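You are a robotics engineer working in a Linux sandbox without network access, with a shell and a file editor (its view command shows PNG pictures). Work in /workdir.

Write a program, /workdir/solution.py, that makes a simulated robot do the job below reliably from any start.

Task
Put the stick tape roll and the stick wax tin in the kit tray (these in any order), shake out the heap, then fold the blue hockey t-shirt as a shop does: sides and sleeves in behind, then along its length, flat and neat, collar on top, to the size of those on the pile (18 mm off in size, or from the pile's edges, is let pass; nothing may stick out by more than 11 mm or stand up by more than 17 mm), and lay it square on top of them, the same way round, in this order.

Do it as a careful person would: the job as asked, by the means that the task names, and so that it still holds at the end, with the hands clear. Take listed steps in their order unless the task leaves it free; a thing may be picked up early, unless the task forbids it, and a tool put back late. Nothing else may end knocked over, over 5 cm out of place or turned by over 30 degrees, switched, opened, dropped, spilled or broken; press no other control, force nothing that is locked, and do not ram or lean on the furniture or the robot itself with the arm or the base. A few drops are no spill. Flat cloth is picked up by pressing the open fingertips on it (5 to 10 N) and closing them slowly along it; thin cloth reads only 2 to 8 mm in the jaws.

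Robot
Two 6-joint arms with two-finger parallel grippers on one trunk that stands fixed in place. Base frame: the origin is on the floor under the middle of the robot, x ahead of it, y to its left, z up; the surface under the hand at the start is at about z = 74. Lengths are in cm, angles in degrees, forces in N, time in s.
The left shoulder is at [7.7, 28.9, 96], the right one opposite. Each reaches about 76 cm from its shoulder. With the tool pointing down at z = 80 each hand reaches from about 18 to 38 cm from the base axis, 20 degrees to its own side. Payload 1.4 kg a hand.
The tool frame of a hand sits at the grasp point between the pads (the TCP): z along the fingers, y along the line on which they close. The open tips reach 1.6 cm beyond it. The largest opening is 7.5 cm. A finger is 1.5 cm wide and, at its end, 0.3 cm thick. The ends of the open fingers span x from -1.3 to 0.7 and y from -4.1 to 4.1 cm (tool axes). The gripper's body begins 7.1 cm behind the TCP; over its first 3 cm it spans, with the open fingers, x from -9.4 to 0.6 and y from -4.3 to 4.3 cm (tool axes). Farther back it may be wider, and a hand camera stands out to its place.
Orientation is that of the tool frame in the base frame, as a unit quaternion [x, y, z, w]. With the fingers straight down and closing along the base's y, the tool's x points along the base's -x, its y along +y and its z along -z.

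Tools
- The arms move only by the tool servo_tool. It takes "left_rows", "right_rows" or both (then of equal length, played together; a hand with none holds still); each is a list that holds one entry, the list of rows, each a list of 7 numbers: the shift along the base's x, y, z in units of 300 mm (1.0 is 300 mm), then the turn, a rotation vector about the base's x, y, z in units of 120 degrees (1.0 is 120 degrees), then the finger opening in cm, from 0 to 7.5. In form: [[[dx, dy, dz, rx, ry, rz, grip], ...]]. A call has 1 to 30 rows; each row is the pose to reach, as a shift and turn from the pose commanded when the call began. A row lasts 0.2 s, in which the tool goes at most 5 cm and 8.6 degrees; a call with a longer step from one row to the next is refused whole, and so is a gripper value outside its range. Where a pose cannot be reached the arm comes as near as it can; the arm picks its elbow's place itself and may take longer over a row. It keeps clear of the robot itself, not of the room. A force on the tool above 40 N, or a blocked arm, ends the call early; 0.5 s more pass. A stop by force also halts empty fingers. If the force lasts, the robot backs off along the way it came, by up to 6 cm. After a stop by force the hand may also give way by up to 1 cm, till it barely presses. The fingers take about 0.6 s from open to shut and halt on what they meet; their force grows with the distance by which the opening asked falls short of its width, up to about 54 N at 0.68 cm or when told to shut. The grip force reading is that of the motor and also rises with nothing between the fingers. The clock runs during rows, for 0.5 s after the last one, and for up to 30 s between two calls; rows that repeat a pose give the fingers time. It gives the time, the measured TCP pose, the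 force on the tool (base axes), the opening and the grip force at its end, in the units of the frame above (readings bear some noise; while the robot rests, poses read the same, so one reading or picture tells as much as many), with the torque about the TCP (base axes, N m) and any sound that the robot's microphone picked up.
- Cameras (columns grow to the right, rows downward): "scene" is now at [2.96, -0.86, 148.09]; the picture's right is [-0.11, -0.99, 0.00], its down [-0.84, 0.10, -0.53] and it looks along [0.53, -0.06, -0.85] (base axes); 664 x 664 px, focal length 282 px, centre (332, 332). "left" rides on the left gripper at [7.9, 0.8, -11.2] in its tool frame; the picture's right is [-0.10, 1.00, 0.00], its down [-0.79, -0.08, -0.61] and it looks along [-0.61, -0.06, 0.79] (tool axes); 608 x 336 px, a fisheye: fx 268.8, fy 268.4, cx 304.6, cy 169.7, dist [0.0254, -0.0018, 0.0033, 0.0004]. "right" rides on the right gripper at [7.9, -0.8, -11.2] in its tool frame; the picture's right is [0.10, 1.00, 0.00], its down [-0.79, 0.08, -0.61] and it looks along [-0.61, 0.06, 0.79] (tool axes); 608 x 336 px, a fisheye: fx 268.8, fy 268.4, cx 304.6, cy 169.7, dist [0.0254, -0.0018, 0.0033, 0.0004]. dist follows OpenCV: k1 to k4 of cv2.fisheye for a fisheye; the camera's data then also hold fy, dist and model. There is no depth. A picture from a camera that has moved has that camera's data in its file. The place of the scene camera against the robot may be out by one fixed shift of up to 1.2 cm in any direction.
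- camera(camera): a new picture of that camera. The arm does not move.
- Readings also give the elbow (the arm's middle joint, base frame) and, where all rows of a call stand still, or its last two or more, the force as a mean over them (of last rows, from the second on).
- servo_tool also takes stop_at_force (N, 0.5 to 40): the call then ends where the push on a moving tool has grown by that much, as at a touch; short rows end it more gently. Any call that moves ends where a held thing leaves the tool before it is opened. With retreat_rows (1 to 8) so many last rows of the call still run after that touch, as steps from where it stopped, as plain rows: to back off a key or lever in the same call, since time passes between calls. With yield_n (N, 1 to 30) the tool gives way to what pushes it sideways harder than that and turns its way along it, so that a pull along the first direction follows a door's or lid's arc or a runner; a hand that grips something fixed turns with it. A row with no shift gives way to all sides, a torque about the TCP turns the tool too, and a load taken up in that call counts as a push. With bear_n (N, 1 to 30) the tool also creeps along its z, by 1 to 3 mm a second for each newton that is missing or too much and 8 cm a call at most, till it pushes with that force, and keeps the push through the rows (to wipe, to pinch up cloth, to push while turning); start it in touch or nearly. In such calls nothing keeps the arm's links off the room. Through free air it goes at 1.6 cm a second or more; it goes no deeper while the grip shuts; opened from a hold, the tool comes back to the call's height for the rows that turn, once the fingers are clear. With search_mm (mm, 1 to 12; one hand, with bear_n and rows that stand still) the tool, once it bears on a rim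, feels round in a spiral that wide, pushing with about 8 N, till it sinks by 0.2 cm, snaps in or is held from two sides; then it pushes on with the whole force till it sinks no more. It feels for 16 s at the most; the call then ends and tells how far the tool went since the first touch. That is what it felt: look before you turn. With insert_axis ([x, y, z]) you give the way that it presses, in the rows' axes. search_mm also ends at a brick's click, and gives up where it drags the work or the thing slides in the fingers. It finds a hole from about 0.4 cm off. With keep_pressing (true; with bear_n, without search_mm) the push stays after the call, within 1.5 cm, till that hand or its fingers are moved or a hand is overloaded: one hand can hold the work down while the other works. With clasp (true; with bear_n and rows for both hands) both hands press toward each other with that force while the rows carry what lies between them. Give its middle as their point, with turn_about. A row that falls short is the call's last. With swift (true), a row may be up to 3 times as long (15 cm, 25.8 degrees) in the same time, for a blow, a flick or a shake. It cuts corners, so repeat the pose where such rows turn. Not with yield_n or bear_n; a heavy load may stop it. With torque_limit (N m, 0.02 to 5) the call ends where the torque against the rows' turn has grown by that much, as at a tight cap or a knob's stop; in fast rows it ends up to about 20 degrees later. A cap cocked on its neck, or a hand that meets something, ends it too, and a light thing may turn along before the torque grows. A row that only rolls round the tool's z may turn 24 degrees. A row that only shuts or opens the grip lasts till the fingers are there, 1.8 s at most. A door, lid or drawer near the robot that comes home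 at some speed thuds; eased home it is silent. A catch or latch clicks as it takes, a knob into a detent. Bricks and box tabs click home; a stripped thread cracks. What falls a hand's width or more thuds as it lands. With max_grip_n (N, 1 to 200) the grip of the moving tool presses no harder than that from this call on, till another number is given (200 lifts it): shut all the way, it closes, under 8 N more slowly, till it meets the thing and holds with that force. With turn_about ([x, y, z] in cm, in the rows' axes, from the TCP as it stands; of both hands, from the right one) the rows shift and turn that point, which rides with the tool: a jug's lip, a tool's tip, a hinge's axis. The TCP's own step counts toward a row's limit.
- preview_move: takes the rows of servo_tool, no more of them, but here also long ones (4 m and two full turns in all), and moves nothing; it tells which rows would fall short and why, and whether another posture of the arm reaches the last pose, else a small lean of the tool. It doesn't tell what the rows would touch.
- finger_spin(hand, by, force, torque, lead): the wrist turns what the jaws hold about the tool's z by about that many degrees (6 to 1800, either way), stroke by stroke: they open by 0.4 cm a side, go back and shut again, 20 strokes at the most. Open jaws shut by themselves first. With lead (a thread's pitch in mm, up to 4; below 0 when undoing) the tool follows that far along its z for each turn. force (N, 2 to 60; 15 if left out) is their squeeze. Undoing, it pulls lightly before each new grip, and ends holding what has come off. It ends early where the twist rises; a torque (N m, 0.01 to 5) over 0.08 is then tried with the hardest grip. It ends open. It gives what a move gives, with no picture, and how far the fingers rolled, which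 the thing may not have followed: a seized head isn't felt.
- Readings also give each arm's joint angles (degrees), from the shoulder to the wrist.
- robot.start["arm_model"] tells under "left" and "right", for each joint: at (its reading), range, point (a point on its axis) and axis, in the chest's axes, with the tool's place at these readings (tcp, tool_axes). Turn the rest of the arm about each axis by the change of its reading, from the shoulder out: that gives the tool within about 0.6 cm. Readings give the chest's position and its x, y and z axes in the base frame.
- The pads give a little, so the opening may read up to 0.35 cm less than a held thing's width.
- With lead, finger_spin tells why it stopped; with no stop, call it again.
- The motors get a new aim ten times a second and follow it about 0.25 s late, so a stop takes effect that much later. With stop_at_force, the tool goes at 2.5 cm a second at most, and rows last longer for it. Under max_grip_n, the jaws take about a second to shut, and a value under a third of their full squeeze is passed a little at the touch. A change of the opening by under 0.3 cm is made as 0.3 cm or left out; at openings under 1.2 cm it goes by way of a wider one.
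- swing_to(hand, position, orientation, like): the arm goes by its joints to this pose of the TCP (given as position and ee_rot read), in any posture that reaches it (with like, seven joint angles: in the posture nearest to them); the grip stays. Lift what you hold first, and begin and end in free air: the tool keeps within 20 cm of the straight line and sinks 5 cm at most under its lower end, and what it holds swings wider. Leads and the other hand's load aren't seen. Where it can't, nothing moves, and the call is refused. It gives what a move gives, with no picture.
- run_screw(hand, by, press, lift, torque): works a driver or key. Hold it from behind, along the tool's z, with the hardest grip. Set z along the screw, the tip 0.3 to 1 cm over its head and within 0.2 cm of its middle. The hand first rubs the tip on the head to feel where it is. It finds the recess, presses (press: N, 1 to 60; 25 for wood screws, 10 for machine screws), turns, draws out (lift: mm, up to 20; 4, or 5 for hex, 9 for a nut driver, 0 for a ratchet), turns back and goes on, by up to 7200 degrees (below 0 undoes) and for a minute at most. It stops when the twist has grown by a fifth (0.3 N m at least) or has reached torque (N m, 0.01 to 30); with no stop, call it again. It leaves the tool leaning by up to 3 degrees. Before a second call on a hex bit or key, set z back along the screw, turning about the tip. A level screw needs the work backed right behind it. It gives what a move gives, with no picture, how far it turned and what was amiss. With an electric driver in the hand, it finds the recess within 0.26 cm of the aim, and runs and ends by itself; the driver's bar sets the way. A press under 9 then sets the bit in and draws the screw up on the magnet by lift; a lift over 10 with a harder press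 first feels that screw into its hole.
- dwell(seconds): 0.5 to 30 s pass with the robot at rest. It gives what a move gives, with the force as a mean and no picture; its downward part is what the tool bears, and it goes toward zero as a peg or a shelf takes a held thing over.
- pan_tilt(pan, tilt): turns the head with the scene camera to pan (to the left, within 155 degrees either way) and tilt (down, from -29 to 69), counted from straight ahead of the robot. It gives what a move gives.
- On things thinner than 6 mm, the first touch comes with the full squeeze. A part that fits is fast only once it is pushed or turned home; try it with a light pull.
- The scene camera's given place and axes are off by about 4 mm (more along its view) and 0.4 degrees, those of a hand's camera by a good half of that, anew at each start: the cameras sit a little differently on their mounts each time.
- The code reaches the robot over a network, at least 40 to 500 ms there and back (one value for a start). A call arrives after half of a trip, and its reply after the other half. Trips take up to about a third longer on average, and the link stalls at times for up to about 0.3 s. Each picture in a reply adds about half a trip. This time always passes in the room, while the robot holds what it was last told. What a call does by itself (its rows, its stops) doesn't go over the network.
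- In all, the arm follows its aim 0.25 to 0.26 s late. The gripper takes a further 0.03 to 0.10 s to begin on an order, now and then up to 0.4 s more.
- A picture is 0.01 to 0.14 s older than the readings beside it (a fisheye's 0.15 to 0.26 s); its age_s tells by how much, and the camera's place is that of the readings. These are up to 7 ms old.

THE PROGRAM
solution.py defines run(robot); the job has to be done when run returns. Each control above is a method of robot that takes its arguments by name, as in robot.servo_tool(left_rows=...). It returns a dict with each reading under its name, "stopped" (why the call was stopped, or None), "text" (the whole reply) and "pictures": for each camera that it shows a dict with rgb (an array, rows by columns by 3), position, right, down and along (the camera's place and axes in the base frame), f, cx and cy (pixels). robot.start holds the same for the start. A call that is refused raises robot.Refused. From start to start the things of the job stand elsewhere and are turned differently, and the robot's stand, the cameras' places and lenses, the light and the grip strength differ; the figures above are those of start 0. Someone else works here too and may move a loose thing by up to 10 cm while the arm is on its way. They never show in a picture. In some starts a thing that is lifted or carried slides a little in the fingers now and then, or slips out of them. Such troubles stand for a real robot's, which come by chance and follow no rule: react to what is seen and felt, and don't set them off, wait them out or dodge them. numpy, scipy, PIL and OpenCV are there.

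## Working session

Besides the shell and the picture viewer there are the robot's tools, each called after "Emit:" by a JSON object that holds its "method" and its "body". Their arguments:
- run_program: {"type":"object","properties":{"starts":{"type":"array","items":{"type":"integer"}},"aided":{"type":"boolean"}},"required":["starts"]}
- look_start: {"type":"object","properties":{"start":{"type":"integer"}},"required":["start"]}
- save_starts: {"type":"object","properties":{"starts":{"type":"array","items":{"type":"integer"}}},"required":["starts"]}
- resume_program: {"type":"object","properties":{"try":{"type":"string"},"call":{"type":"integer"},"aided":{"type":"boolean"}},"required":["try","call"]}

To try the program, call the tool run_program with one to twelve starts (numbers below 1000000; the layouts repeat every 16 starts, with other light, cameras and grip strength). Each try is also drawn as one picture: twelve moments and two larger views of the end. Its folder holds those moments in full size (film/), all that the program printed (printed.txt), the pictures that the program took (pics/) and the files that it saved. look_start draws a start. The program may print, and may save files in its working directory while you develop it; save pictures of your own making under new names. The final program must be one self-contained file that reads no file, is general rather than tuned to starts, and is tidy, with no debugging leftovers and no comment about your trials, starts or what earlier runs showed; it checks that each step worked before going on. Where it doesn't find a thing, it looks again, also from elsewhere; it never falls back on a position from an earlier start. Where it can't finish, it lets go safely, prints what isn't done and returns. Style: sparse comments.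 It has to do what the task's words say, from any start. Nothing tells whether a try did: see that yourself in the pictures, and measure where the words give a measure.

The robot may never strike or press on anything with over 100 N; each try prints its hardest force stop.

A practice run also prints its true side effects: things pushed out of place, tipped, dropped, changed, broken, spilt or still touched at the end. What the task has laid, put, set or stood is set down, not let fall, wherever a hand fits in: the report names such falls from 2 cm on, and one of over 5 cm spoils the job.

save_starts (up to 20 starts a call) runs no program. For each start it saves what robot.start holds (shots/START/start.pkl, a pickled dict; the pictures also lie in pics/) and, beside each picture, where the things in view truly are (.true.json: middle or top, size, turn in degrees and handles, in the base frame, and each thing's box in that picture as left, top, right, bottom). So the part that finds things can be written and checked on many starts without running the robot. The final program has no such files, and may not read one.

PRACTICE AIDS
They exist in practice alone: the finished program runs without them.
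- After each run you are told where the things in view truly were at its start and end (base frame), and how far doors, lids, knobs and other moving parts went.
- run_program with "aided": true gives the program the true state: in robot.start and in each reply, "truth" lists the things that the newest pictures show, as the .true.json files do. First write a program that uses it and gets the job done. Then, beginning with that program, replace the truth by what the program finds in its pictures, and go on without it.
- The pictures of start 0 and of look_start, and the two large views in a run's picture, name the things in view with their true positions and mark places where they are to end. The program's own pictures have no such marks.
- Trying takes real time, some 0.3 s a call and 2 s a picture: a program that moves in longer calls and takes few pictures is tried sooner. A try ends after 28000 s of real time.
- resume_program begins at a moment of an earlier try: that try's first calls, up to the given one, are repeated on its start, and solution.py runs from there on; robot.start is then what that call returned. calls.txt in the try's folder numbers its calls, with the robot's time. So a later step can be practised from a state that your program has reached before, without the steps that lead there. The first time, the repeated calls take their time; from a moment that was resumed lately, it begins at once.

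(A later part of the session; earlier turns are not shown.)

```bash
cd /workdir; cat dev/fold.py; cat dev/tow.py; cat dev/main.py; cat dev/dbg.py; cat dev/o1.py
```

```text
# ---------------------------------------------------------------- where to fold

HALF = np.array([9.3, 9.3])
HELD = np.array([(1.8, 15.2), (37.4, 23.9)])
LENGTH = 48.6
LEFT_AT_HEM, RIGHT_AT_HEM = ('left', 'right'), ('right', 'left')


def strain(hand, points, height=0.0, facing=None):
    """How awkward it is for the fingertips to be at the points."""
    points = np.reshape(points, (-1, 2))
    if facing is not None:
        height -= 0.13 * beyond(abs(wrap(facing - radial(hand, points[0]), 180)), 15)
    far = stretch_to(hand, points)
    over = beyond(far, 58 + height)
    return float((over + 0.5 * over ** 2 + 4 * beyond(22 + 0.4 * np.clip(far - 44, 0, 16), points[:, 0])).sum())


def crowding(boxes, points, room):
    short = [beyond(room, distance_to_box(box, size, points).min()) for box, size in zip(boxes, (TRAY, PILE)) if box]
    return float(sum(3 * s + 1.5 * s ** 2 for s in short))


def hem_hold(A, G, s):
    """The point of the side seam nearest to the hem that lies on the table."""
    return G(1.8 + beyond(A.edge + 0.8, G(1.8, s * 16.1)[0]), s * 16.1)


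def cuff_holds(G, s):
    """Points along the cuff, from the sleeve's tip back."""
    back = np.arange(9.0)
    return G(37.8 - 0.88 * back, s * (25.2 - 0.45 * back))


def side_cost(A, boxes, G, s, hands):
    """For taking up the side s of the t-shirt at G, with one hand at the hem corner and one at the cuff."""
    at_cuff, cuff = min(((strain(hands[1], p, 2.5) + 6 * i, p) for i, p in enumerate(cuff_holds(G, s)[::2])), key=lambda o: o[0])
    hem, camera = hem_hold(A, G, s), cuff - 12 * dirv(radial(hands[1], cuff))
    return (strain(hands[0], hem, np.interp(hem[0], (23, 30, 50), (-8, -5, 0))) + at_cuff
            + 3 * beyond(G.local(hem)[0], 2.3) ** 1.5 + crowding(boxes, np.array([hem, cuff]), 5)
            + crowding(boxes, camera, 4) * (stretch_to(hands[1], cuff) > 57))


def turned_in_cost(G, s, hands):
    return sum(strain(h, G(a, s * (2 * half - b - 1.0)), 5) for h, (a, b), half in zip(hands, HELD, HALF))


def shoulder_pull(A, G):
    """How far the strip at G has to slide toward its hem for both hands to reach its shoulders, and at what cost."""
    def cost(pull):
        return (sum(strain(h, G(46.4 - pull, s * 9.5), -1, G.yaw - s * 32) for h, s in SIDE.items())
                + beyond(A.edge - 13, G(-pull, 0)[0]) ** 1.5 + 0.15 * pull + 2 * (pull > 0))

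    pull = min(range(0, 31, 2), key=cost)
    return pull, cost(pull)


def rolling_place(A, G):
    """How far along its length the strip at G has to move for the last fold, and at what cost."""
    def cost(ahead):
        hands = sum(strain(h, G(ahead + 44, s * 8.3), 12 + 6 * math.sin(math.radians(G.yaw))) + strain(h, G(ahead + 5, s * 8.3), 2)
                    for h, s in SIDE.items())
        return hands + 0.6 * (beyond(A.edge + 0.5, G(ahead, np.array([-10, 10]))[:, 0]) ** 1.5).sum() + 0.03 * ahead

    ahead = min(range(-10, 30, 2), key=cost)
    return ahead, cost(ahead)


def plan_second_side(A, F, boxes):
    """Cost and place for turning in the right side, once it is held, and for the fold after that."""
    def cost(G, drawn_by):
        rim = np.concatenate([G(np.arange(0, 52, 3.0), b) for b in (-10.4, 10.4)])
        return (turned_in_cost(G, -1, LEFT_AT_HEM) + shoulder_pull(A, G)[1] + rolling_place(A, G)[1] + crowding(boxes, rim, 2.5)
                + 0.5 * drawn_by + 5 * (drawn_by > 0))

    return min(((cost(G, d), G) for d in (0, 5, 10) for G in [Frame(F(0, -d), F.yaw)]), key=lambda o: o[0])


def plan_first_side(A, F, tray):
    """Cost, place and hands for drawing the open t-shirt by its left side to where all the folds are within reach."""
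    boxes = (tray, A.pile)

    def cost(q, hands):
        G = Frame(q, q[2])
        rim = np.concatenate([G(np.arange(0, 52, 3.0), b) for b in (-10.4, 10.4)])
        moved = norm(G.o - F.o) + 0.4 * abs(G.yaw - F.yaw)
        return (strain(hands[1], G(37.4, 21.4), 15) + turned_in_cost(G, 1, hands) + side_cost(A, boxes, G, -1, LEFT_AT_HEM)
                + plan_second_side(A, G, boxes)[0] + crowding(boxes, rim, 2.5)
                + 0.1 * moved + 0.25 * abs(G.yaw - F.yaw) + 12 * (moved > 0) + 2 * beyond(G.o[0], F.o[0] + 0.2 * (G.o - F.o)[1]))

    options = []
    for hands in (LEFT_AT_HEM, RIGHT_AT_HEM):
        start = min(((F.o[0], y, yaw) for y in range(-10, 9, 6) for yaw in (-10, 2)), key=lambda q: cost(q, hands))
        for q in (climb(lambda q: -cost(q, hands), start, (2, 3, 4), 3)[0], (*F.o, F.yaw)):
            options.append((cost(q, hands) + side_cost(A, boxes, F, 1, hands), Frame(q, q[2]), hands))
    return min(options, key=lambda o: o[0])


# ---------------------------------------------------------------- folding

def first_in_reach(A, hand, points, yaw, slack):
    return next((p for p in points if all(stance(A, hand, p + [d, 0], yaw, slack)[1] is not None for d in (-0.5, 0.5))), points[-1])


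def take_side(A, F, mask, s, hands):
    """Returns the points of the t-shirt that the hands hold, as (a, distance from the middle line)."""
    H, S = fit_part(mask, F, (4, s * 18)), fit_part(mask, F, (34, s * 24))
    H = F if F(0, s * 18)[0] < A.edge else H
    log('  parts', H(0, s * 18) - F(0, s * 18), H.yaw - F.yaw, S(33, s * 24) - F(33, s * 24), S.yaw - F.yaw)  # DEV
    seam = hem_hold(A, H, s) + np.arange(9)[:, None] * H.u
    corner = first_in_reach(A, hands[0], seam, F.yaw + s * 25, 50)
    at_hem = pinch(A, hands[0], corner, F.yaw + s * 25, 0.2 * F.u - 0.8 * s * F.v, mask, slack=50)
    make_way(A, hands[0], -s * F.v)
    cuff = first_in_reach(A, hands[1], cuff_holds(S, s), S.yaw + s * 10, 40)
    at_cuff = pinch(A, hands[1], cuff, S.yaw + s * 10, -0.4 * S.u - 0.5 * s * S.v, mask)
    return np.array([H.local(at_hem), S.local(at_cuff)]) * [1, s]


def draw_side(A, G, s, hands, held, heights):
    """Draws the t-shirt to G by the held side."""
    ends = {h: G(a, s * (b - 0.22 * z), z) + xyz(A.offset[h], 0) for h, (a, b), z in zip(hands, held, heights)}
    carry(A, {h: ([xyz(0.8 * A.tip(h) + 0.2 * end, end[2]), end], tool(G.yaw)) for h, end in ends.items()}, 2.0)
    facts(A, 'drawn', True)  # DEV


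def turn_in(A, G, s, hands, held, aims):
    """Folds the held side over, the hands' cameras telling how wide the flap is."""
    paths = {}
    for h, (a, b), aim, short in zip(hands, held, aims, (3.4, 2.7)):
        first, crest = A.tip(h), 1.7 + 0.58 * (b - 9.8)
        end = G(a + 0.4, s * (2 * aim - b + short), 2.6 + A.floor[h]) + xyz(A.offset[h], 0)
        arch = [xyz(first + (end - first) * t, max(TABLE + A.floor[h] + crest * k, first[2] * (t < 0.6)))
                for t, k in ((0.1, 0.5), (0.28, 0.9), (0.5, 1), (0.78, 0.72))]
        paths[h] = ([*arch, end], facing_within(h, end, G.yaw - s * 22))
    carry(A, paths, 3.0)
    for look in range(2):
        shifts = {}
        for h, (a, b), aim in zip(hands, held, aims):
            view, tip, z = A.close_up(h), A.felt_tip(h)[:2], 0.6 + A.floor[h]
            flap = middling(cloth_ends(view, tip + np.arange(-5, 4.1)[:, None] * G.u, s * G.v, z, b - 3))
            wide = 0.75 * (look == 0) if flap is None else b - 1.5 - flap - aim
            if h == hands[0]:
                hem = middling(cloth_ends(view, tip - s * np.arange(2.5, 6)[:, None] * G.v, -G.u, z - 0.3, a + 6))
                along = 0.0 if hem is None else np.clip(a + 0.4 - hem, -3, 3)
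            log('  flap', h, 'held', a, b, 'aim', aim, 'flap', flap, 'wide', wide, 'hem', hem, 'tip', A.felt_tip(h), 'floor', A.floor[h], 'pitch', pitch_of(A.cmd[h][1]))  # DEV
            shifts[h] = xyz(along * G.u - s * G.v * np.clip(1.8 * wide, -1.2, 6), 0) + to_height(A, h, 2.0)
        if look and max(map(norm, shifts.values())) < 1.0:
            break
        nudge(A, shifts)
    facts(A, 'held', True)  # DEV
    let_go(A, {h: -2.5 * s * G.v for h in SIDE})
    return G


def fold_first_side(A, view, mask, F):
    cost, G, hands = plan_first_side(A, F, A.tray)
    log('place', G.o, G.yaw, hands, cost, 'without the tray', plan_first_side(A, F, None)[0])  # DEV
    if in_the_way(A.tray) and cost > plan_first_side(A, F, None)[0] + 8 and clear_tray(A):
        return F
    too_far = stretch_to(hands[1], cuff_holds(F, 1)[0]) > 66 and norm(G.o - F.o) > 5
    if too_far and clear_tray(A):
        return F
    held = take_side(A, F, mask, 1, hands)
    if too_far:
        G = Frame((max(A.edge, 24), -6), 0)
        draw_side(A, G, 1, hands, held, (2.0, 2.5))
        let_go(A, {h: 2.5 * G.v for h in SIDE})
        return G
    if norm(G.o - F.o) > 0:
        draw_side(A, G, 1, hands, held, (4.0, 11.5))
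    return turn_in(A, G, 1, hands, held, HALF - 0.3)


def fold_line(view, F):
    """How far the cloth goes to the left at the hem and at the sleeves."""
    return [middling(cloth_ends(view, F(a, 0 * a), F.v, 0.8, 32)) for a in (np.arange(1.5, 12), np.arange(28.0, 44))]


def fold_second_side(A, view, mask, F):
    """Makes up for what the first fold is too wide or too narrow."""
    aims = HALF - [0.3, 0] + np.clip(HALF - fold_line(view, F), -2.4, 2.4)
    log('   first', cloth_ends(view, F(np.arange(1.5, 48, 3), np.zeros(16)), F.v, 0.8, 22), aims)  # DEV
    G, held = plan_second_side(A, F, (A.tray, A.pile))[1], take_side(A, F, mask, -1, LEFT_AT_HEM)
    log('place 2', G.o, F.o)  # DEV
    if norm(G.o - F.o) > 0:
        draw_side(A, G, -1, LEFT_AT_HEM, held, (3.0, 5.0))
    return turn_in(A, G, -1, LEFT_AT_HEM, held, aims)


def fold_strip(A, view, mask, F):
    """Slides the strip within reach if it has to, or else folds it along its length."""
    pull = shoulder_pull(A, F)[0]
    log('pull', pull, rolling_place(A, F))  # DEV
    if pull:
        a = next((a for a in range(6 + pull // 3, 44) if F(a - pull, 0)[0] > max(A.edge + 2.5, 24)), 44)
        slide(A, F(a, 0), F(a - pull, 0))
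        return F
    side_view(A, F(34, 0), [90, 80, 70, 60], 18, 1.5, 'strip')  # DEV
    points = GRID[mask]
    for h, s in SIDE.items():
        out = dirv(F.yaw + s * 58)
        corner = points[np.argsort(points @ out)[-6:]].mean(0)
        pinch(A, h, corner - 1.6 * out, F.yaw - s * 32, -0.6 * out, mask, 3.0, 0.9, slack=20)
    return roll_over(A, F)


def roll_over(A, F):
    """Draws the strip into place and rolls its upper half over the lower, low enough to keep the sleeves in."""
    a, b = np.array([F.local(A.felt_tip(h) - xyz(A.offset[h], 0)) for h in SIDE]).T
    span, yaws = abs(b[0] - b[1]) / 2 - 0.2, {h: yaw_of(A.cmd[h][1]) for h in SIDE}

    def over(G, way, face=85):
        return {h: ([G(a, s * span, z + A.floor[h]) + xyz(A.offset[h], 0) for a, z in way],
                    facing_within(h, G(way[-1][0], s * span), yaws[h] + wrap(G.yaw - s * face - yaws[h], 180))) for h, s in SIDE.items()}

    draw = max(rolling_place(A, Frame(F(0, b.mean()), F.yaw))[0], 1)
    H = Frame(F(draw, b.mean()), F.yaw)
    carry(A, over(H, [(a.mean() - draw + 1, 3), (44, 8)], 32), 2.5)
    lower = A.scene().plan('blue', TABLE + 0.6) & drawn(H(np.array([4, 22, 22, 4]), np.array([-18, -18, 18, 18])))
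    facts(A, 'ahead'); log('HEM', 'draw', draw, H.o, H.yaw, 'span', span, area(lower))  # DEV
    if area(lower) > 300:
        seen = oblong(GRID[lower], F.yaw)[0]
        log('HEM', seen.o, seen.yaw)  # DEV
        if abs(seen.yaw - F.yaw) < 14 and abs(H.local(seen.o)[1]) < 6:
            H = Frame(seen(-4, 0), seen.yaw)
    carry(A, over(H, [(35, 7.5), (24, 7.5)]), 3.5)
    carry(A, over(H, [(16, 8), (11, 7.5)]), 3.5)
    for look in range(2):
        to_hem, to_side = {}, {}
        for h, s in SIDE.items():
            view, tip, z = A.close_up(h), A.felt_tip(h)[:2], 0.6 + A.floor[h]
            hem = middling(cloth_ends(view, tip - s * np.arange(0.0, 4)[:, None] * H.v, -H.u, z, 17))
            to_hem[h] = H.local(tip - A.offset[h])[0] if hem is None else hem
            to_side[s] = middling(cloth_ends(view, tip - (to_hem[h] - np.arange(0.7, 3, 0.5))[:, None] * H.u, s * H.v, z, 6))
            log('  sights', h, hem, to_side[s], H.local(tip - A.offset[h]))  # DEV
        sideways = 0.0 if None in to_side.values() else np.clip((to_side[1] - to_side[-1]) / 2, -2.5, 2.5)
        if look: break  # DEV
        ends = {h: A.tip(h) + xyz(H.u * (7.0 - to_hem[h]) + H.v * sideways, 0) for h in SIDE}
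        carry(A, {h: ([end, end + to_height(A, h, OPT.get('low', 2.5))], A.cmd[h][1]) for h, end in ends.items()}, 1.5)
    facts(A, 'down', True)  # DEV
    let_go(A, {h: -6.0 * H.u - 1.5 * s * H.v for h, s in SIDE.items()})
    return Frame(H(24, 0), H.yaw + 180)


def smooth_collar(A, view, mask, F):
    """Strokes the collar's end forward where it has curled back over the print."""
    start, end = F(8, 0), F(24, 0)
    options = {h: stance(A, h, [start, F(21, 0)], F.yaw, 30) for h in SIDE}
    hand = min(options, key=lambda h: options[h][0])
    touch(A, hand, start, options[hand][1], 7.0, force=3)
    A.move(hand, A.cmd[hand][0] + 4.5 * UP, n=3)
    low, stroke = A.tip(hand) + to_height(A, hand, 2.0), xyz(end - start, 0)
    A.glide({hand: ([low, low + stroke, low + stroke + 5 * UP], A.cmd[hand][1])}, 2.0)
    return F


# ---------------------------------------------------------------- onto the pile

STACKED = object()


def towing_path(A, start, goal, trail):
    """The hand's places and headings that take the point trailing it from start to goal, each (point, heading)."""
    t = np.linspace(0, 1, 41)
    distance = norm(goal[0] - start[0])

    def roll(q):
        headings = np.interp(t, np.linspace(0, 1, 9), [start[1], *q[1:], goal[1]])
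        steps = dirv((headings[1:] + headings[:-1]) / 2) * q[0] / 40
        points = start[0] + np.r_[[[0, 0]], np.cumsum(steps, 0)]
        return points + trail * dirv(headings), headings, points

    def residuals(q):
        hand, headings, points = roll(q)
        late = 1 + 2 * np.clip(1.5 - (1 - t[1:]) * distance / 16, 0, 1)
        return np.r_[6 * (points[-1] - goal[0]), 2 * beyond(stretch_to('right', hand), 70), 0.15 * (q[0] - distance),
                     0.06 * late * np.diff(headings), beyond(min(A.edge + 8, start[0][0]), points[:, 0])]

    bearing = goal[1] + wrap(heading(goal[0] - start[0]) - goal[1])
    guess = np.interp(np.arange(1, 8), (0, 3, 5, 8), (start[1], bearing, bearing, goal[1]))
    bounds = ([0, *(guess - 30 - 2 * distance)], [1.6 * distance + 5, *(guess + 30 + 2 * distance)])
    return roll(least_squares(residuals, [distance, *guess], bounds=bounds).x)


def stack(A, view, mask, F):
    """Tows the folded t-shirt by a corner at its fold, so that it swings round and comes to lie on the pile."""
    side_view(A, F(12, 0), [90, 80, 70, 60], 18, 1.5, 'packet')  # DEV
    A.park('right', angle=85)
    view = A.scene()
    A.pile = pile = find_pile(view) or A.pile
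    mask = view.cloth(1.2)
    F, length, sides = oblong(GRID[mask], F.yaw)
    size = np.array([length, np.median(np.diff(sides))])
    facts(A, 'packet'); log('PACKET', F.o, F.yaw, size, 'print', print_area(view, mask, 2.0), 'pile', pile.o, pile.yaw, '\n', sides.T)  # DEV
    F, goal = Frame(F(length / 2, 0), F.yaw), Frame(pile(0, 0), pile.yaw + 1.6)
    inset, opening, across = OPT.get('tow', ((1.7, 3.0), 4.6, 90))
    held = np.array([-length / 2, np.median(sides[:3, 0])]) + inset
    reach, slant = norm(held), heading(held)
    trail = reach + 77 / reach

    def trailing(P, lead=0.0):
        return P(*held) - trail * dirv(P.yaw + slant - lead), P.yaw + slant - lead

    def cost(back):
        P = Frame(F(-back, 0), F.yaw)
        hand, headings, _ = towing_path(A, trailing(P), trailing(goal, 3.5), trail)
        swept = [box_corners(Frame(p - reach * dirv(a), a - slant), size, [0]) for p, a in zip(hand[:20], headings)]
        hit = beyond(2.0, distance_to_box(A.tray, TRAY, np.concatenate(swept)).min()) if A.tray else 0
        return strain('right', P(*held), 0, P.yaw + slant) + 6 * hit + 0.2 * back + 6 * (back > 0) + crowding((A.tray, pile), P(*held), 8)

    back = min((0, *range(6, 40, 4)), key=cost)
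    log('back', back, [round(cost(b)) for b in (0, *range(6, 40, 4))])  # DEV
    if back:
        slide(A, F(-2, 0), F(-2 - back, 0))
        return F
    pinch(A, 'right', F(*held), F.yaw + (across or slant), -0.3 * dirv(F.yaw + slant), mask, opening, 1.2, 0.3, slack=20)
    twist = wrap(yaw_of(A.cmd['right'][1]) - F.yaw - slant)

    def ground(points):
        drape = PILE_TOP * np.clip(1.15 - distance_to_box(pile, PILE, points) / 8, 0, 1)
        return np.maximum(drape, A.felt_tip('right')[2] - TABLE - 1.2 - 0.4 * norm(points - F(*held)))

    for stop in OPT.get('stops', (32, 15, 7, 0)):
        hand, headings, points = towing_path(A, trailing(F), trailing(goal, 3.5), trail)
        left = np.linspace(1, 0, len(points)) * norm(np.diff(points, axis=0)).sum()
        n = max(int((left >= stop).sum()), 2)
        hand += A.tip('right')[:2] - hand[0]
        hand = base_of('right') + (hand - base_of('right')) * np.minimum(1, 71 / stretch_to('right', hand))[:, None]
        lift = np.clip(np.maximum((14 - distance_to_box(pile, PILE, hand)) / 9, (stretch_to('right', hand) - 56) / 10), 0, 1)
        z = TABLE + A.floor['right'] + 1.8 + lift * np.interp(left, (3, 14), (PILE_TOP, OPT.get('lift', 5.5)))
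        way = through(np.c_[hand, z, headings / 20][:n], 3.0)
        rows = [(*tip_pose('right', p[:3], facing_within('right', p, 20 * p[3] + twist), 3), 0) for p in way]
        A.play({'right': rows})
        check_hold(A, ['right'])
        guess = Frame(points[n - 1] + (trail - reach) * dirv(headings[n - 1]), headings[n - 1] - slant)
        F = guess
        F, cover = fit_packet(A.scene(), guess, size, ground)
        if cover < 0.6 or abs(F.yaw - guess.yaw) > 35:
            F = guess
        facts(A, 'tow'); state(A, 'right', 'tow'); log('TOW', stop, 'guess', goal.local(guess.o), guess.yaw - goal.yaw, 'seen', goal.local(F.o), F.yaw - goal.yaw, 'cover', cover)  # DEV
    for _ in range(3):
        along, across = Frame(F.o, F.yaw + slant).local(goal.o)
        share = (trail - reach) / trail
        swing = (across * share + math.radians(goal.yaw - F.yaw) * trail * 0.35) / (share ** 2 + 0.35)
        shift = Frame((0, 0), F.yaw + slant)(np.clip(along, -2.5, 3.0), 0.8 * swing)
        if norm(shift) < 0.5 or cover < 0.6:
            break
        nudge(A, {'right': xyz(shift * min(1, 4 / norm(shift)), 0)})
        F, cover = fit_packet(A.scene(), F, size, ground)
        log('TRIM', shift, 'seen', goal.local(F.o), F.yaw - goal.yaw, 'cover', cover)  # DEV
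    A.close_up('right'); keep(A, 'hold')  # DEV
    let_go(A, {'right': (0, 0)}, 0.75 * opening)
    A.park(angle=85)
    F, cover = fit_packet(A.scene(), F, size, ground=lambda points: np.full(len(points), PILE_TOP))
    facts(A, 'end'); log('END', goal.local(F.o), F.yaw - goal.yaw, cover)  # DEV
    r = radial('right', pile.o); side_view(A, pile.o, [r], 19, 4.0, 'pile'); side_view(A, pile.o, [r - 70, r - 60, r - 50, r - 40], 19, 4.0, 'pile2')  # DEV
    if OPT.get('press'): press_test(A, F); side_view(A, pile.o, [r], 19, 4.0, 'pile3'); A.park(angle=85); facts(A, 'end2', True)  # DEV
    return STACKED


# ---------------------------------------------------------------- the job

def recognise(A, view, mask, near, done):
    """The step that the t-shirt is ready for, and its frame. near: its frame after the last step, if known."""
    printed = print_area(view, mask, 1.2) > 6
    seen = ~overhang(A)
    if near is not None:
        points = GRID[view.cloth(1.2 if printed else 0.9)]
        along, overhangs = near.local(points)[:, 0], points[:, 0] < A.edge + 1
        cut = overhangs.any() and not printed
        F, length, sides = oblong(points[along > along[overhangs].max() + 1] if cut else points, near.yaw)
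        widths = np.diff(sides)[:-1]
        log('OBLONG', F.o, F.yaw, length, 'print', print_area(view, mask, 1.2), '\n', sides.T, np.diff(sides).T)  # DEV
        if 16.0 < widths.min() and widths.max() < OPT.get('wide', 25):
            if printed and 20 < length < 27:
                curled = print_area(view, mask, 1.2) < 54 and smooth_collar not in done[-2:-1]
                return smooth_collar if curled else stack, F
            if not printed and (25 if cut else 45) < length < 52:
                return fold_strip, Frame(F(length - LENGTH, 0), F.yaw)
        F, misfit = fit_shirt(mask, 1, near.yaw, seen)
        log('FIT', 1, F.o, F.yaw, misfit, fold_line(view, F))  # DEV
        if not printed and misfit < 1.0 and all(b and 6 < b < 14.8 for b in fold_line(view, F)):
            return fold_second_side, F
    F, misfit = fit_shirt(mask, seen=seen)
    log('FIT', 0, F.o, F.yaw, misfit)  # DEV
    if OPT.get('relay') and not COUNT.get('laid'): return shake_out, None  # DEV
    if not printed and misfit < OPT.get('limit', 0.8) and abs(F.yaw) < 30 and plan_first_side(A, F, None)[0] < 90:
        return fold_first_side, F
    return shake_out, None


def fold_and_stack(A):
    """Looks before each step, and starts over by shaking the t-shirt out if a fold has gone wrong."""
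    F, failures, done = None, 0, []
    F = OPT.get('hint')  # DEV
    for attempt in range(OPT.get('steps', 30)):
        try:
            view = look_for(A, lambda view: view if area(view.plan('blue') & on_table(A)) > 30 else None)
            if view is None:
                return False
            mask = view.cloth(0.4)
            facts(A, 'look')  # DEV
            step, F = recognise(A, view, mask, F, done) if failures < 3 else (shake_out, None)
            mark(A, step.__name__, F)  # DEV
            if stop_here(A, step): return False  # DEV
            done.append(step)
            F, failures = step(A, view, mask, F), 0
            if F is STACKED:
                return True
        except Trouble as trouble:
            print('Trying again:', trouble)
            log('TROUBLE', trouble)  # DEV
            failures += 1
            recover(A)
    return False


def run(robot):
    A = Arms(Counted(robot))
    try:
        A.park(angle=85)
        A.robot.pan_tilt(pan=HEAD[0], tilt=HEAD[1])
        A.edge, A.end = find_table(A.scene())
        A.pile = look_for(A, find_pile)
        log('edge', A.edge, A.end, OPT)
        log('left out', stow_both(A))
        try:
            log('DONE', fold_and_stack(A))
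        except TimeUp:
            log('TIME UP')
            A.robot.limit = 1e9
            recover(A)
        if A.tray_home:
            log('HOME', bring_tray(A, [A.tray_home]))
        A.park()
    except Exception:
        log(traceback.format_exc())
        facts(A, 'fail', True)


import os, time, traceback
LOG = open('log.txt', 'a') if __name__ != 'lib' else None
T0 = time.time()
START = int(os.getcwd().split('start')[-1].split('_')[0]) if 'start' in os.getcwd() else 0


def log(*a):
    with np.printoptions(precision=1, suppress=True, linewidth=200):
        print(*[round(x, 2) if isinstance(x, float) else x for x in a], file=LOG, flush=True)


def state(A, hand, tag=''):
    r = A.last
    log(f"{tag:8s} t={r['clock']:.1f} real={time.time() - T0:.0f}", hand, 'tip', A.felt_tip(hand), 'cmd', A.tip(hand), 'F', r[hand + '_ft_force'], 'w', r[hand + '_width'], 'gf', r[hand + '_grasp_force'], r['stopped'] or '')


def keep(A, tag):
    import json
    from PIL import Image
    if not hasattr(A, 'pic'): return
    os.makedirs('tags', exist_ok=True)
    name = f"tags/{int(A.last['clock']):04d}_{tag}_{A.pic[0]}"
    Image.fromarray(A.pic[1]['rgb']).save(name + '.png')
    json.dump({k: (v.tolist() if isinstance(v, np.ndarray) else v) for k, v in A.pic[1].items() if k != 'rgb'}, open(name + '.json', 'w'), default=str)


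def side_view(A, centre, bearings, distance, height, tag):
    if not OPT.get('sides'): return
    for b in bearings:
        R = tool(b, 45); p = xyz(centre - distance * dirv(b), TABLE + height) - TIP * R[:, 2]
        if margin('right', p, R) > 3 and margin('right', p + 6 * UP, R) > 1 and (p + R @ CAMERA)[0] > 18:
            A.travel({'right': (p, R, 7.5)}, clear=TABLE + 13); A.last = A.robot.dwell(seconds=0.5); A.picture('right'); keep(A, tag)
            return True


def press_test(A, F):
    if not OPT.get('press'): return
    for a, b in OPT['press']:
        p = F(a, b); R = stance(A, 'right', p, F.yaw, 90)[1]
        if R is None: continue
        A.travel({'right': (xyz(p + A.offset['right'], TABLE + 9.5) - TIP * R[:, 2], R, 7.0)}, clear=TABLE + 12)
        A.move('right', A.cmd['right'][0] - 4.0 * UP, n=4, stop_at_force=10)
        A.play({'right': [A.now('right')] * 4}, bear_n=5); state(A, 'right', 'press')
        A.move('right', A.cmd['right'][0] + 7.0 * UP, n=3)
        facts(A, 'pressed', True)


def facts(A, tag='', shoot=False):
    if shoot:
        A.picture('scene')
    keep(A, tag)
    sh = [t for t in getattr(A, 'truth', None) or [] if 'blue' in t['name']]
    if sh:
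        pts = np.array(sh[0]['own_corners'] + [sh[0]['neck']])
        log('  PTS', tag, f"t={A.last['clock']:.0f}", ' '.join('%s(%.1f,%.1f,%.1f)' % (n, *p) for n, p in zip('hR hL sL sR nk'.split(), pts)), 'top', sh[0]['top_z'])


import pickle
RUN = int(os.getcwd().split('/')[-1][:3]) if os.getcwd().split('/')[-1][:3].isdigit() else 0


class TimeUp(Exception):
    pass


class Counted:
    def __init__(self, robot, n=0):
        self.r, self.n, self.start, self.Refused = robot, n, robot.start, robot.Refused
        self.limit = OPT.get('real', 1e9)

    def __getattr__(self, name):
        def call(**k):
            if time.time() - T0 > self.limit and name == 'camera' and k['camera'] == 'scene':
                raise TimeUp()
            self.n += 1
            return getattr(self.r, name)(**k)
        return call


def mark(A, name, *args):
    d = {k: v for k, v in A.__dict__.items() if k not in ('robot', 'last', 'pic')}
    flat = lambda v: ('F', v.o, v.yaw) if hasattr(v, 'yaw') else v
    pickle.dump(({k: flat(v) for k, v in d.items()}, [flat(v) for v in args]), open(f'mark_{A.robot.n}.pkl', 'wb'))
    log('MARK', name, A.robot.n)
    return args[0] if args else None


def restore(robot, run, n):
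    A = Arms(Counted(robot, n))
    d, args = pickle.load(open(f'/workdir/runs/{run}/mark_{n}.pkl', 'rb'))
    full = lambda v: Frame(*v[1:]) if isinstance(v, tuple) and isinstance(v[0], str) else v
    A.__dict__.update({k: full(v) for k, v in d.items()})
    return (A, *map(full, args))


COUNT = {}


def stop_here(A, step):
    COUNT[step.__name__] = COUNT.get(step.__name__, 0) + 1
    return A.last['clock'] > OPT.get('clock', 1e9) or step.__name__ == OPT.get('until') or COUNT.get('shake_out', 0) > OPT.get('shakes', 99)


_ways = [(2.0, 15, 10, 2.2), (3.5, 15, 10, 3.5), (2.0, 14, 7, 1.6)]
OPT = dict(real=4200, sides=True, press=[(-6, -4), (1, 0), (-7, 5)], low=[2.5, 2.1][START % 2], relay=START % 16 in (7, 9), ways=_ways)
if START % 16 == 7: OPT.update(lays=3, least=3, more=4.0, limit=1.0, sides=False)
if START % 16 == 9: OPT.update(lays=3, least=2, more=5.0, limit=1.0, ways=_ways[::-1], sides=False)
```

```bash
cd /workdir; cat dev/show.py; cat dev/lg.sh; ls runs/023_start7/tags | grep png | head -50; W=170 dev/lg.sh 023 'PTS (yoke|laid)|LAID|TAUT' 7 9
```

```text
import sys
exec(open('/workdir/dev/all.py').read())
from util import *
import os
cols=int(sys.argv[1]); ims=[];labs=[]
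box=eval(os.environ.get('BOX','(15,85,-65,15)')); res=float(os.environ.get('RES',0.25)); skip=int(os.environ.get('SKIP',1)); only=os.environ.get('ONLY','')
w=int((box[3]-box[2])/res)
for d in sys.argv[2:]:
    fs=[f for f in sorted(glob.glob(d+'/pics/*.png')) if '/000_' not in f and only in f.split('/')[-1]][skip:] if os.path.isdir(d) else [d]
    if 'PICK' in os.environ: fs=[fs[i] for i in eval(os.environ['PICK']) if -len(fs)<=i<len(fs)]
    for f in fs:
        p=load(f)
        if 'scene' in f and 'RAW' in os.environ:
            x0,y0,x1,y1=eval(os.environ['RAW']); im=cv2.resize(p['rgb'][y0:y1,x0:x1],(w,w*(y1-y0)//(x1-x0)),interpolation=cv2.INTER_CUBIC)
        else:
            im=plan_view(p,z=float(os.environ.get('Z',74.3)),box=box,res=res) if 'scene' in f else cv2.resize(p['rgb'],(w,w*336//608),interpolation=cv2.INTER_AREA)
        ims.append(im); labs.append(f.split('start')[-1].split('/')[0]+' '+f.split('/')[-1][:-4])
    while os.path.isdir(d) and len(ims)%cols and 'FLOW' not in os.environ: ims.append(np.zeros((2,2,3),np.uint8)); labs.append('')
sheet(ims,cols,'/workdir/v/a.png',labs)
#!/bin/bash
# dev/lg.sh RUN pattern starts...
r=$1; pat=$2; shift; shift
for s in "$@"; do echo "== $s $(grep real= /workdir/runs/${r}_start$s/log.txt | tail -1 | grep -oE 't=[0-9.]+ real=[0-9]+')"; grep -E "$pat" /workdir/runs/${r}_start$s/log.txt | sed -E 's/pos \[.*\] cmd.*F/F/; s/ +/ /g; s/([0-9]\.[0-9]{2})[0-9]+/\1/g; s/out of reach, approached as far as the arm can//' | cut -c1-${W:-140}; done
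0057_look_scene.png
0080_look_scene.png
0118_taut_scene.png
0123_yoke_scene.png
0126_yoke2_scene.png
0129_laid_scene.png
0141_taut_scene.png
0146_yoke_scene.png
0148_yoke2_scene.png
0151_laid_scene.png
0163_taut_scene.png
0168_yoke_scene.png
0170_yoke2_scene.png
0173_laid_scene.png
0181_look_scene.png
0209_streak_scene.png
0237_streak_scene.png
0264_taut_scene.png
0270_across_scene.png
0296_taut_scene.png
0301_yoke_scene.png
0304_yoke2_scene.png
0307_laid_scene.png
0319_taut_scene.png
0324_yoke_scene.png
0327_yoke2_scene.png
0330_laid_scene.png
0342_taut_scene.png
0347_yoke_scene.png
0349_yoke2_scene.png
0352_laid_scene.png
0369_streak_scene.png
== 7 t=428.4 real=4371
TAUT 52.41 True 0.27 0.24
 PTS yoke t=124 hR(24.9,-21.7,74.2) hL(24.0,14.3,74.5) sL(49.9,24.0,87.3) sR(52.3,-27.7,87.3) nk(46.2,-3.0,77.7) top 90.4
 PTS yoke2 t=126 hR(25.0,-21.8,74.2) hL(24.0,14.3,74.5) sL(39.7,24.4,74.7) sR(41.8,-27.4,74.5) nk(46.1,-2.8,74.5) top 78.4
 PTS laid t=130 hR(30.5,-20.6,74.2) hL(30.7,15.6,74.5) sL(66.2,24.0,74.3) sR(67.8,-24.9,74.9) nk(54.4,-2.6,74.3) top 76.9
LAID [22.8 -1.4] 0.0 misfit 1.29 print 0.0 tips [64.7 22.9 76.2] [ 64.9 -27.2 76.2]
TAUT 52.33 True 0.27 0.27
 PTS yoke t=146 hR(26.1,-20.8,74.2) hL(29.0,14.1,74.1) sL(50.1,24.5,88.0) sR(52.9,-27.0,87.6) nk(49.8,-2.3,77.6) top 90.8
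 PTS yoke2 t=149 hR(26.1,-20.8,74.2) hL(29.0,14.1,74.1) sL(39.9,24.4,76.1) sR(41.9,-27.0,76.1) nk(46.6,-2.3,74.7) top 79.1
 PTS laid t=152 hR(31.0,-20.3,74.2) hL(32.4,14.2,74.2) sL(65.9,24.7,76.7) sR(68.6,-25.0,77.3) nk(55.4,-2.2,74.2) top 79.1
LAID [23.2 -1.3] -0.25 misfit 1.35 print 0.0 tips [65.2 22.8 78.1] [ 64.8 -26.6 78.3]
TAUT 52.31 True 0.27 0.27
 PTS yoke t=168 hR(25.9,-20.4,74.2) hL(25.1,14.2,74.2) sL(50.2,24.9,86.9) sR(52.7,-27.1,86.5) nk(49.3,-2.1,76.9) top 89.8
 PTS yoke2 t=170 hR(25.9,-20.4,74.2) hL(25.2,14.2,74.2) sL(43.3,23.8,74.1) sR(45.1,-27.5,74.2) nk(47.2,-2.2,74.2) top 78.1
 PTS laid t=174 hR(32.4,-20.7,74.2) hL(31.4,15.2,74.4) sL(65.4,24.7,74.8) sR(69.1,-27.0,75.6) nk(55.8,-1.6,74.2) top 77.2
LAID [22.8 -1.2] 0.0 misfit 1.4 print 0.0 tips [64.8 23.2 76.1] [ 65. -27. 76.5]
TAUT 58.66 False 0.27 0.24
TAUT 52.93 True 0.24 0.24
 PTS yoke t=302 hR(24.5,-20.6,74.3) hL(32.6,10.6,74.1) sL(47.6,23.3,89.3) sR(50.8,-26.7,88.2) nk(48.4,-2.1,80.6) top 90.3
 PTS yoke2 t=304 hR(24.6,-20.7,74.2) hL(32.6,10.6,74.1) sL(37.1,23.3,76.4) sR(40.1,-27.0,75.3) nk(44.5,-2.7,75.7) top 78.5
 PTS laid t=308 hR(29.8,-18.9,75.0) hL(37.7,10.8,74.2) sL(63.8,23.4,76.0) sR(66.6,-26.5,75.4) nk(56.9,-1.4,74.2) top 77.9
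LAID [23.5 0.7] -2.0 misfit 1.65 print 0.0 tips [64.6 23.4 76.7] [ 64.3 -27.2 75.6]
TAUT 52.94 True 0.24 0.24
 PTS yoke t=325 hR(22.6,-19.6,74.6) hL(30.3,12.1,74.1) sL(47.8,22.7,89.4) sR(50.8,-26.3,88.4) nk(47.9,-2.3,79.9) top 90.3
 PTS yoke2 t=327 hR(22.5,-19.6,74.4) hL(30.3,12.1,74.1) sL(37.2,22.9,77.7) sR(40.4,-26.6,76.8) nk(44.4,-2.8,75.6) top 79.2
 PTS laid t=331 hR(29.4,-19.4,74.5) hL(34.6,12.2,74.1) sL(63.7,22.8,77.4) sR(66.7,-26.1,77.1) nk(57.3,-1.6,74.2) top 79.4
LAID [23.4 -1.7] 1.25 misfit 1.5 print 0.0 tips [64.5 22.8 78.1] [ 64. -26.7 77.1]
TAUT 52.89 True 0.24 0.24
 PTS yoke t=347 hR(22.9,-18.2,74.1) hL(27.8,12.7,74.1) sL(48.1,23.2,88.6) sR(51.3,-27.1,87.2) nk(48.7,-2.4,79.8) top 89.7
 PTS yoke2 t=349 hR(22.8,-18.3,74.1) hL(27.7,12.7,74.1) sL(40.4,23.2,75.9) sR(43.5,-27.5,74.6) nk(45.7,-2.9,75.1) top 78.5
 PTS laid t=353 hR(30.5,-17.5,74.4) hL(34.4,13.5,74.4) sL(64.4,23.3,75.4) sR(66.9,-26.1,75.6) nk(57.3,-1.6,74.2) top 77.5
LAID [23.1 -1.6] 1.0 misfit 1.54 print 0.0 tips [65.1 23.3 76.1] [ 64.6 -27.2 75.7]
TAUT 59.47 False 0.21 0.33
== 9 t=406.8 real=4391
TAUT 53.26 True 0.26 0.2
 PTS yoke t=122 hR(25.2,-20.8,74.7) hL(25.0,13.6,74.3) sL(49.6,24.2,86.5) sR(51.4,-28.1,85.6) nk(50.8,-2.7,77.4) top 89.4
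 PTS yoke2 t=124 hR(25.2,-20.8,74.7) hL(25.0,13.5,74.3) sL(41.7,24.2,74.2) sR(42.9,-29.7,74.6) nk(48.8,-2.9,74.2) top 78.3
 PTS laid t=127 hR(31.6,-19.9,74.2) hL(32.7,14.5,74.5) sL(65.7,23.9,74.4) sR(68.8,-26.7,75.3) nk(55.6,-1.7,74.3) top 77.7
LAID [22.6 -1.5] 0.0 misfit 1.43 print 0.0 tips [64.5 23.7 75.9] [ 64.6 -27.1 75.8]
TAUT 53.18 True 0.26 0.22
 PTS yoke t=143 hR(21.8,-20.3,72.7) hL(21.2,14.7,74.0) sL(49.7,23.9,87.1) sR(51.3,-28.5,86.9) nk(51.4,-2.9,77.6) top 90.0
 PTS yoke2 t=146 hR(22.0,-20.3,72.8) hL(21.6,14.8,73.5) sL(38.9,23.7,75.5) sR(39.9,-29.1,75.7) nk(46.3,-3.0,74.2) top 78.5
 PTS laid t=149 hR(30.6,-19.7,74.2) hL(31.8,15.9,74.7) sL(65.7,23.5,76.2) sR(67.6,-25.8,75.8) nk(55.7,-2.4,74.2) top 78.7
LAID [22.7 -1.4] 0.0 misfit 1.33 print 0.0 tips [64.7 23. 77.6] [ 64.1 -27.1 77.3]
TAUT 52.98 True 0.26 0.22
 PTS yoke t=165 hR(25.4,-20.4,74.5) hL(25.7,14.4,74.5) sL(49.1,24.4,86.8) sR(51.2,-28.2,86.5) nk(48.3,-2.7,78.0) top 89.9
 PTS yoke2 t=168 hR(25.4,-20.4,74.5) hL(25.8,14.4,74.5) sL(39.0,24.3,74.1) sR(40.3,-29.8,74.7) nk(46.9,-3.2,74.2) top 77.3
 PTS laid t=171 hR(31.2,-19.6,74.2) hL(32.7,15.9,74.3) sL(65.5,23.8,74.9) sR(67.4,-27.6,74.2) nk(58.9,-1.8,74.1) top 77.4
LAID [22.6 -1.6] 0.25 misfit 1.52 print 0.0 tips [64.4 23.6 76.3] [ 63.8 -27.6 75.4]
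TAUT 53.28 True 0.26 0.32
TAUT 51.53 True 0.32 0.15
TAUT 58.71 False 0.31 0.27
```

```bash
cd /workdir; T=runs/023_start7/tags; U=runs/023_start9/tags; RAW="(170,170,470,440)" RES=0.2 python3 dev/show.py 4 $T/0123_yoke_scene.png $T/0126_yoke2_scene.png $T/0146_yoke_scene.png $T/0148_yoke2_scene.png $T/0301_yoke_scene.png $T/0304_yoke2_scene.png $T/0307_laid_scene.png $T/0129_laid_scene.png $(ls $U/*yoke2_scene.png) $(ls $U/*laid_scene.png | head -1)
```

```text
(no output)
```

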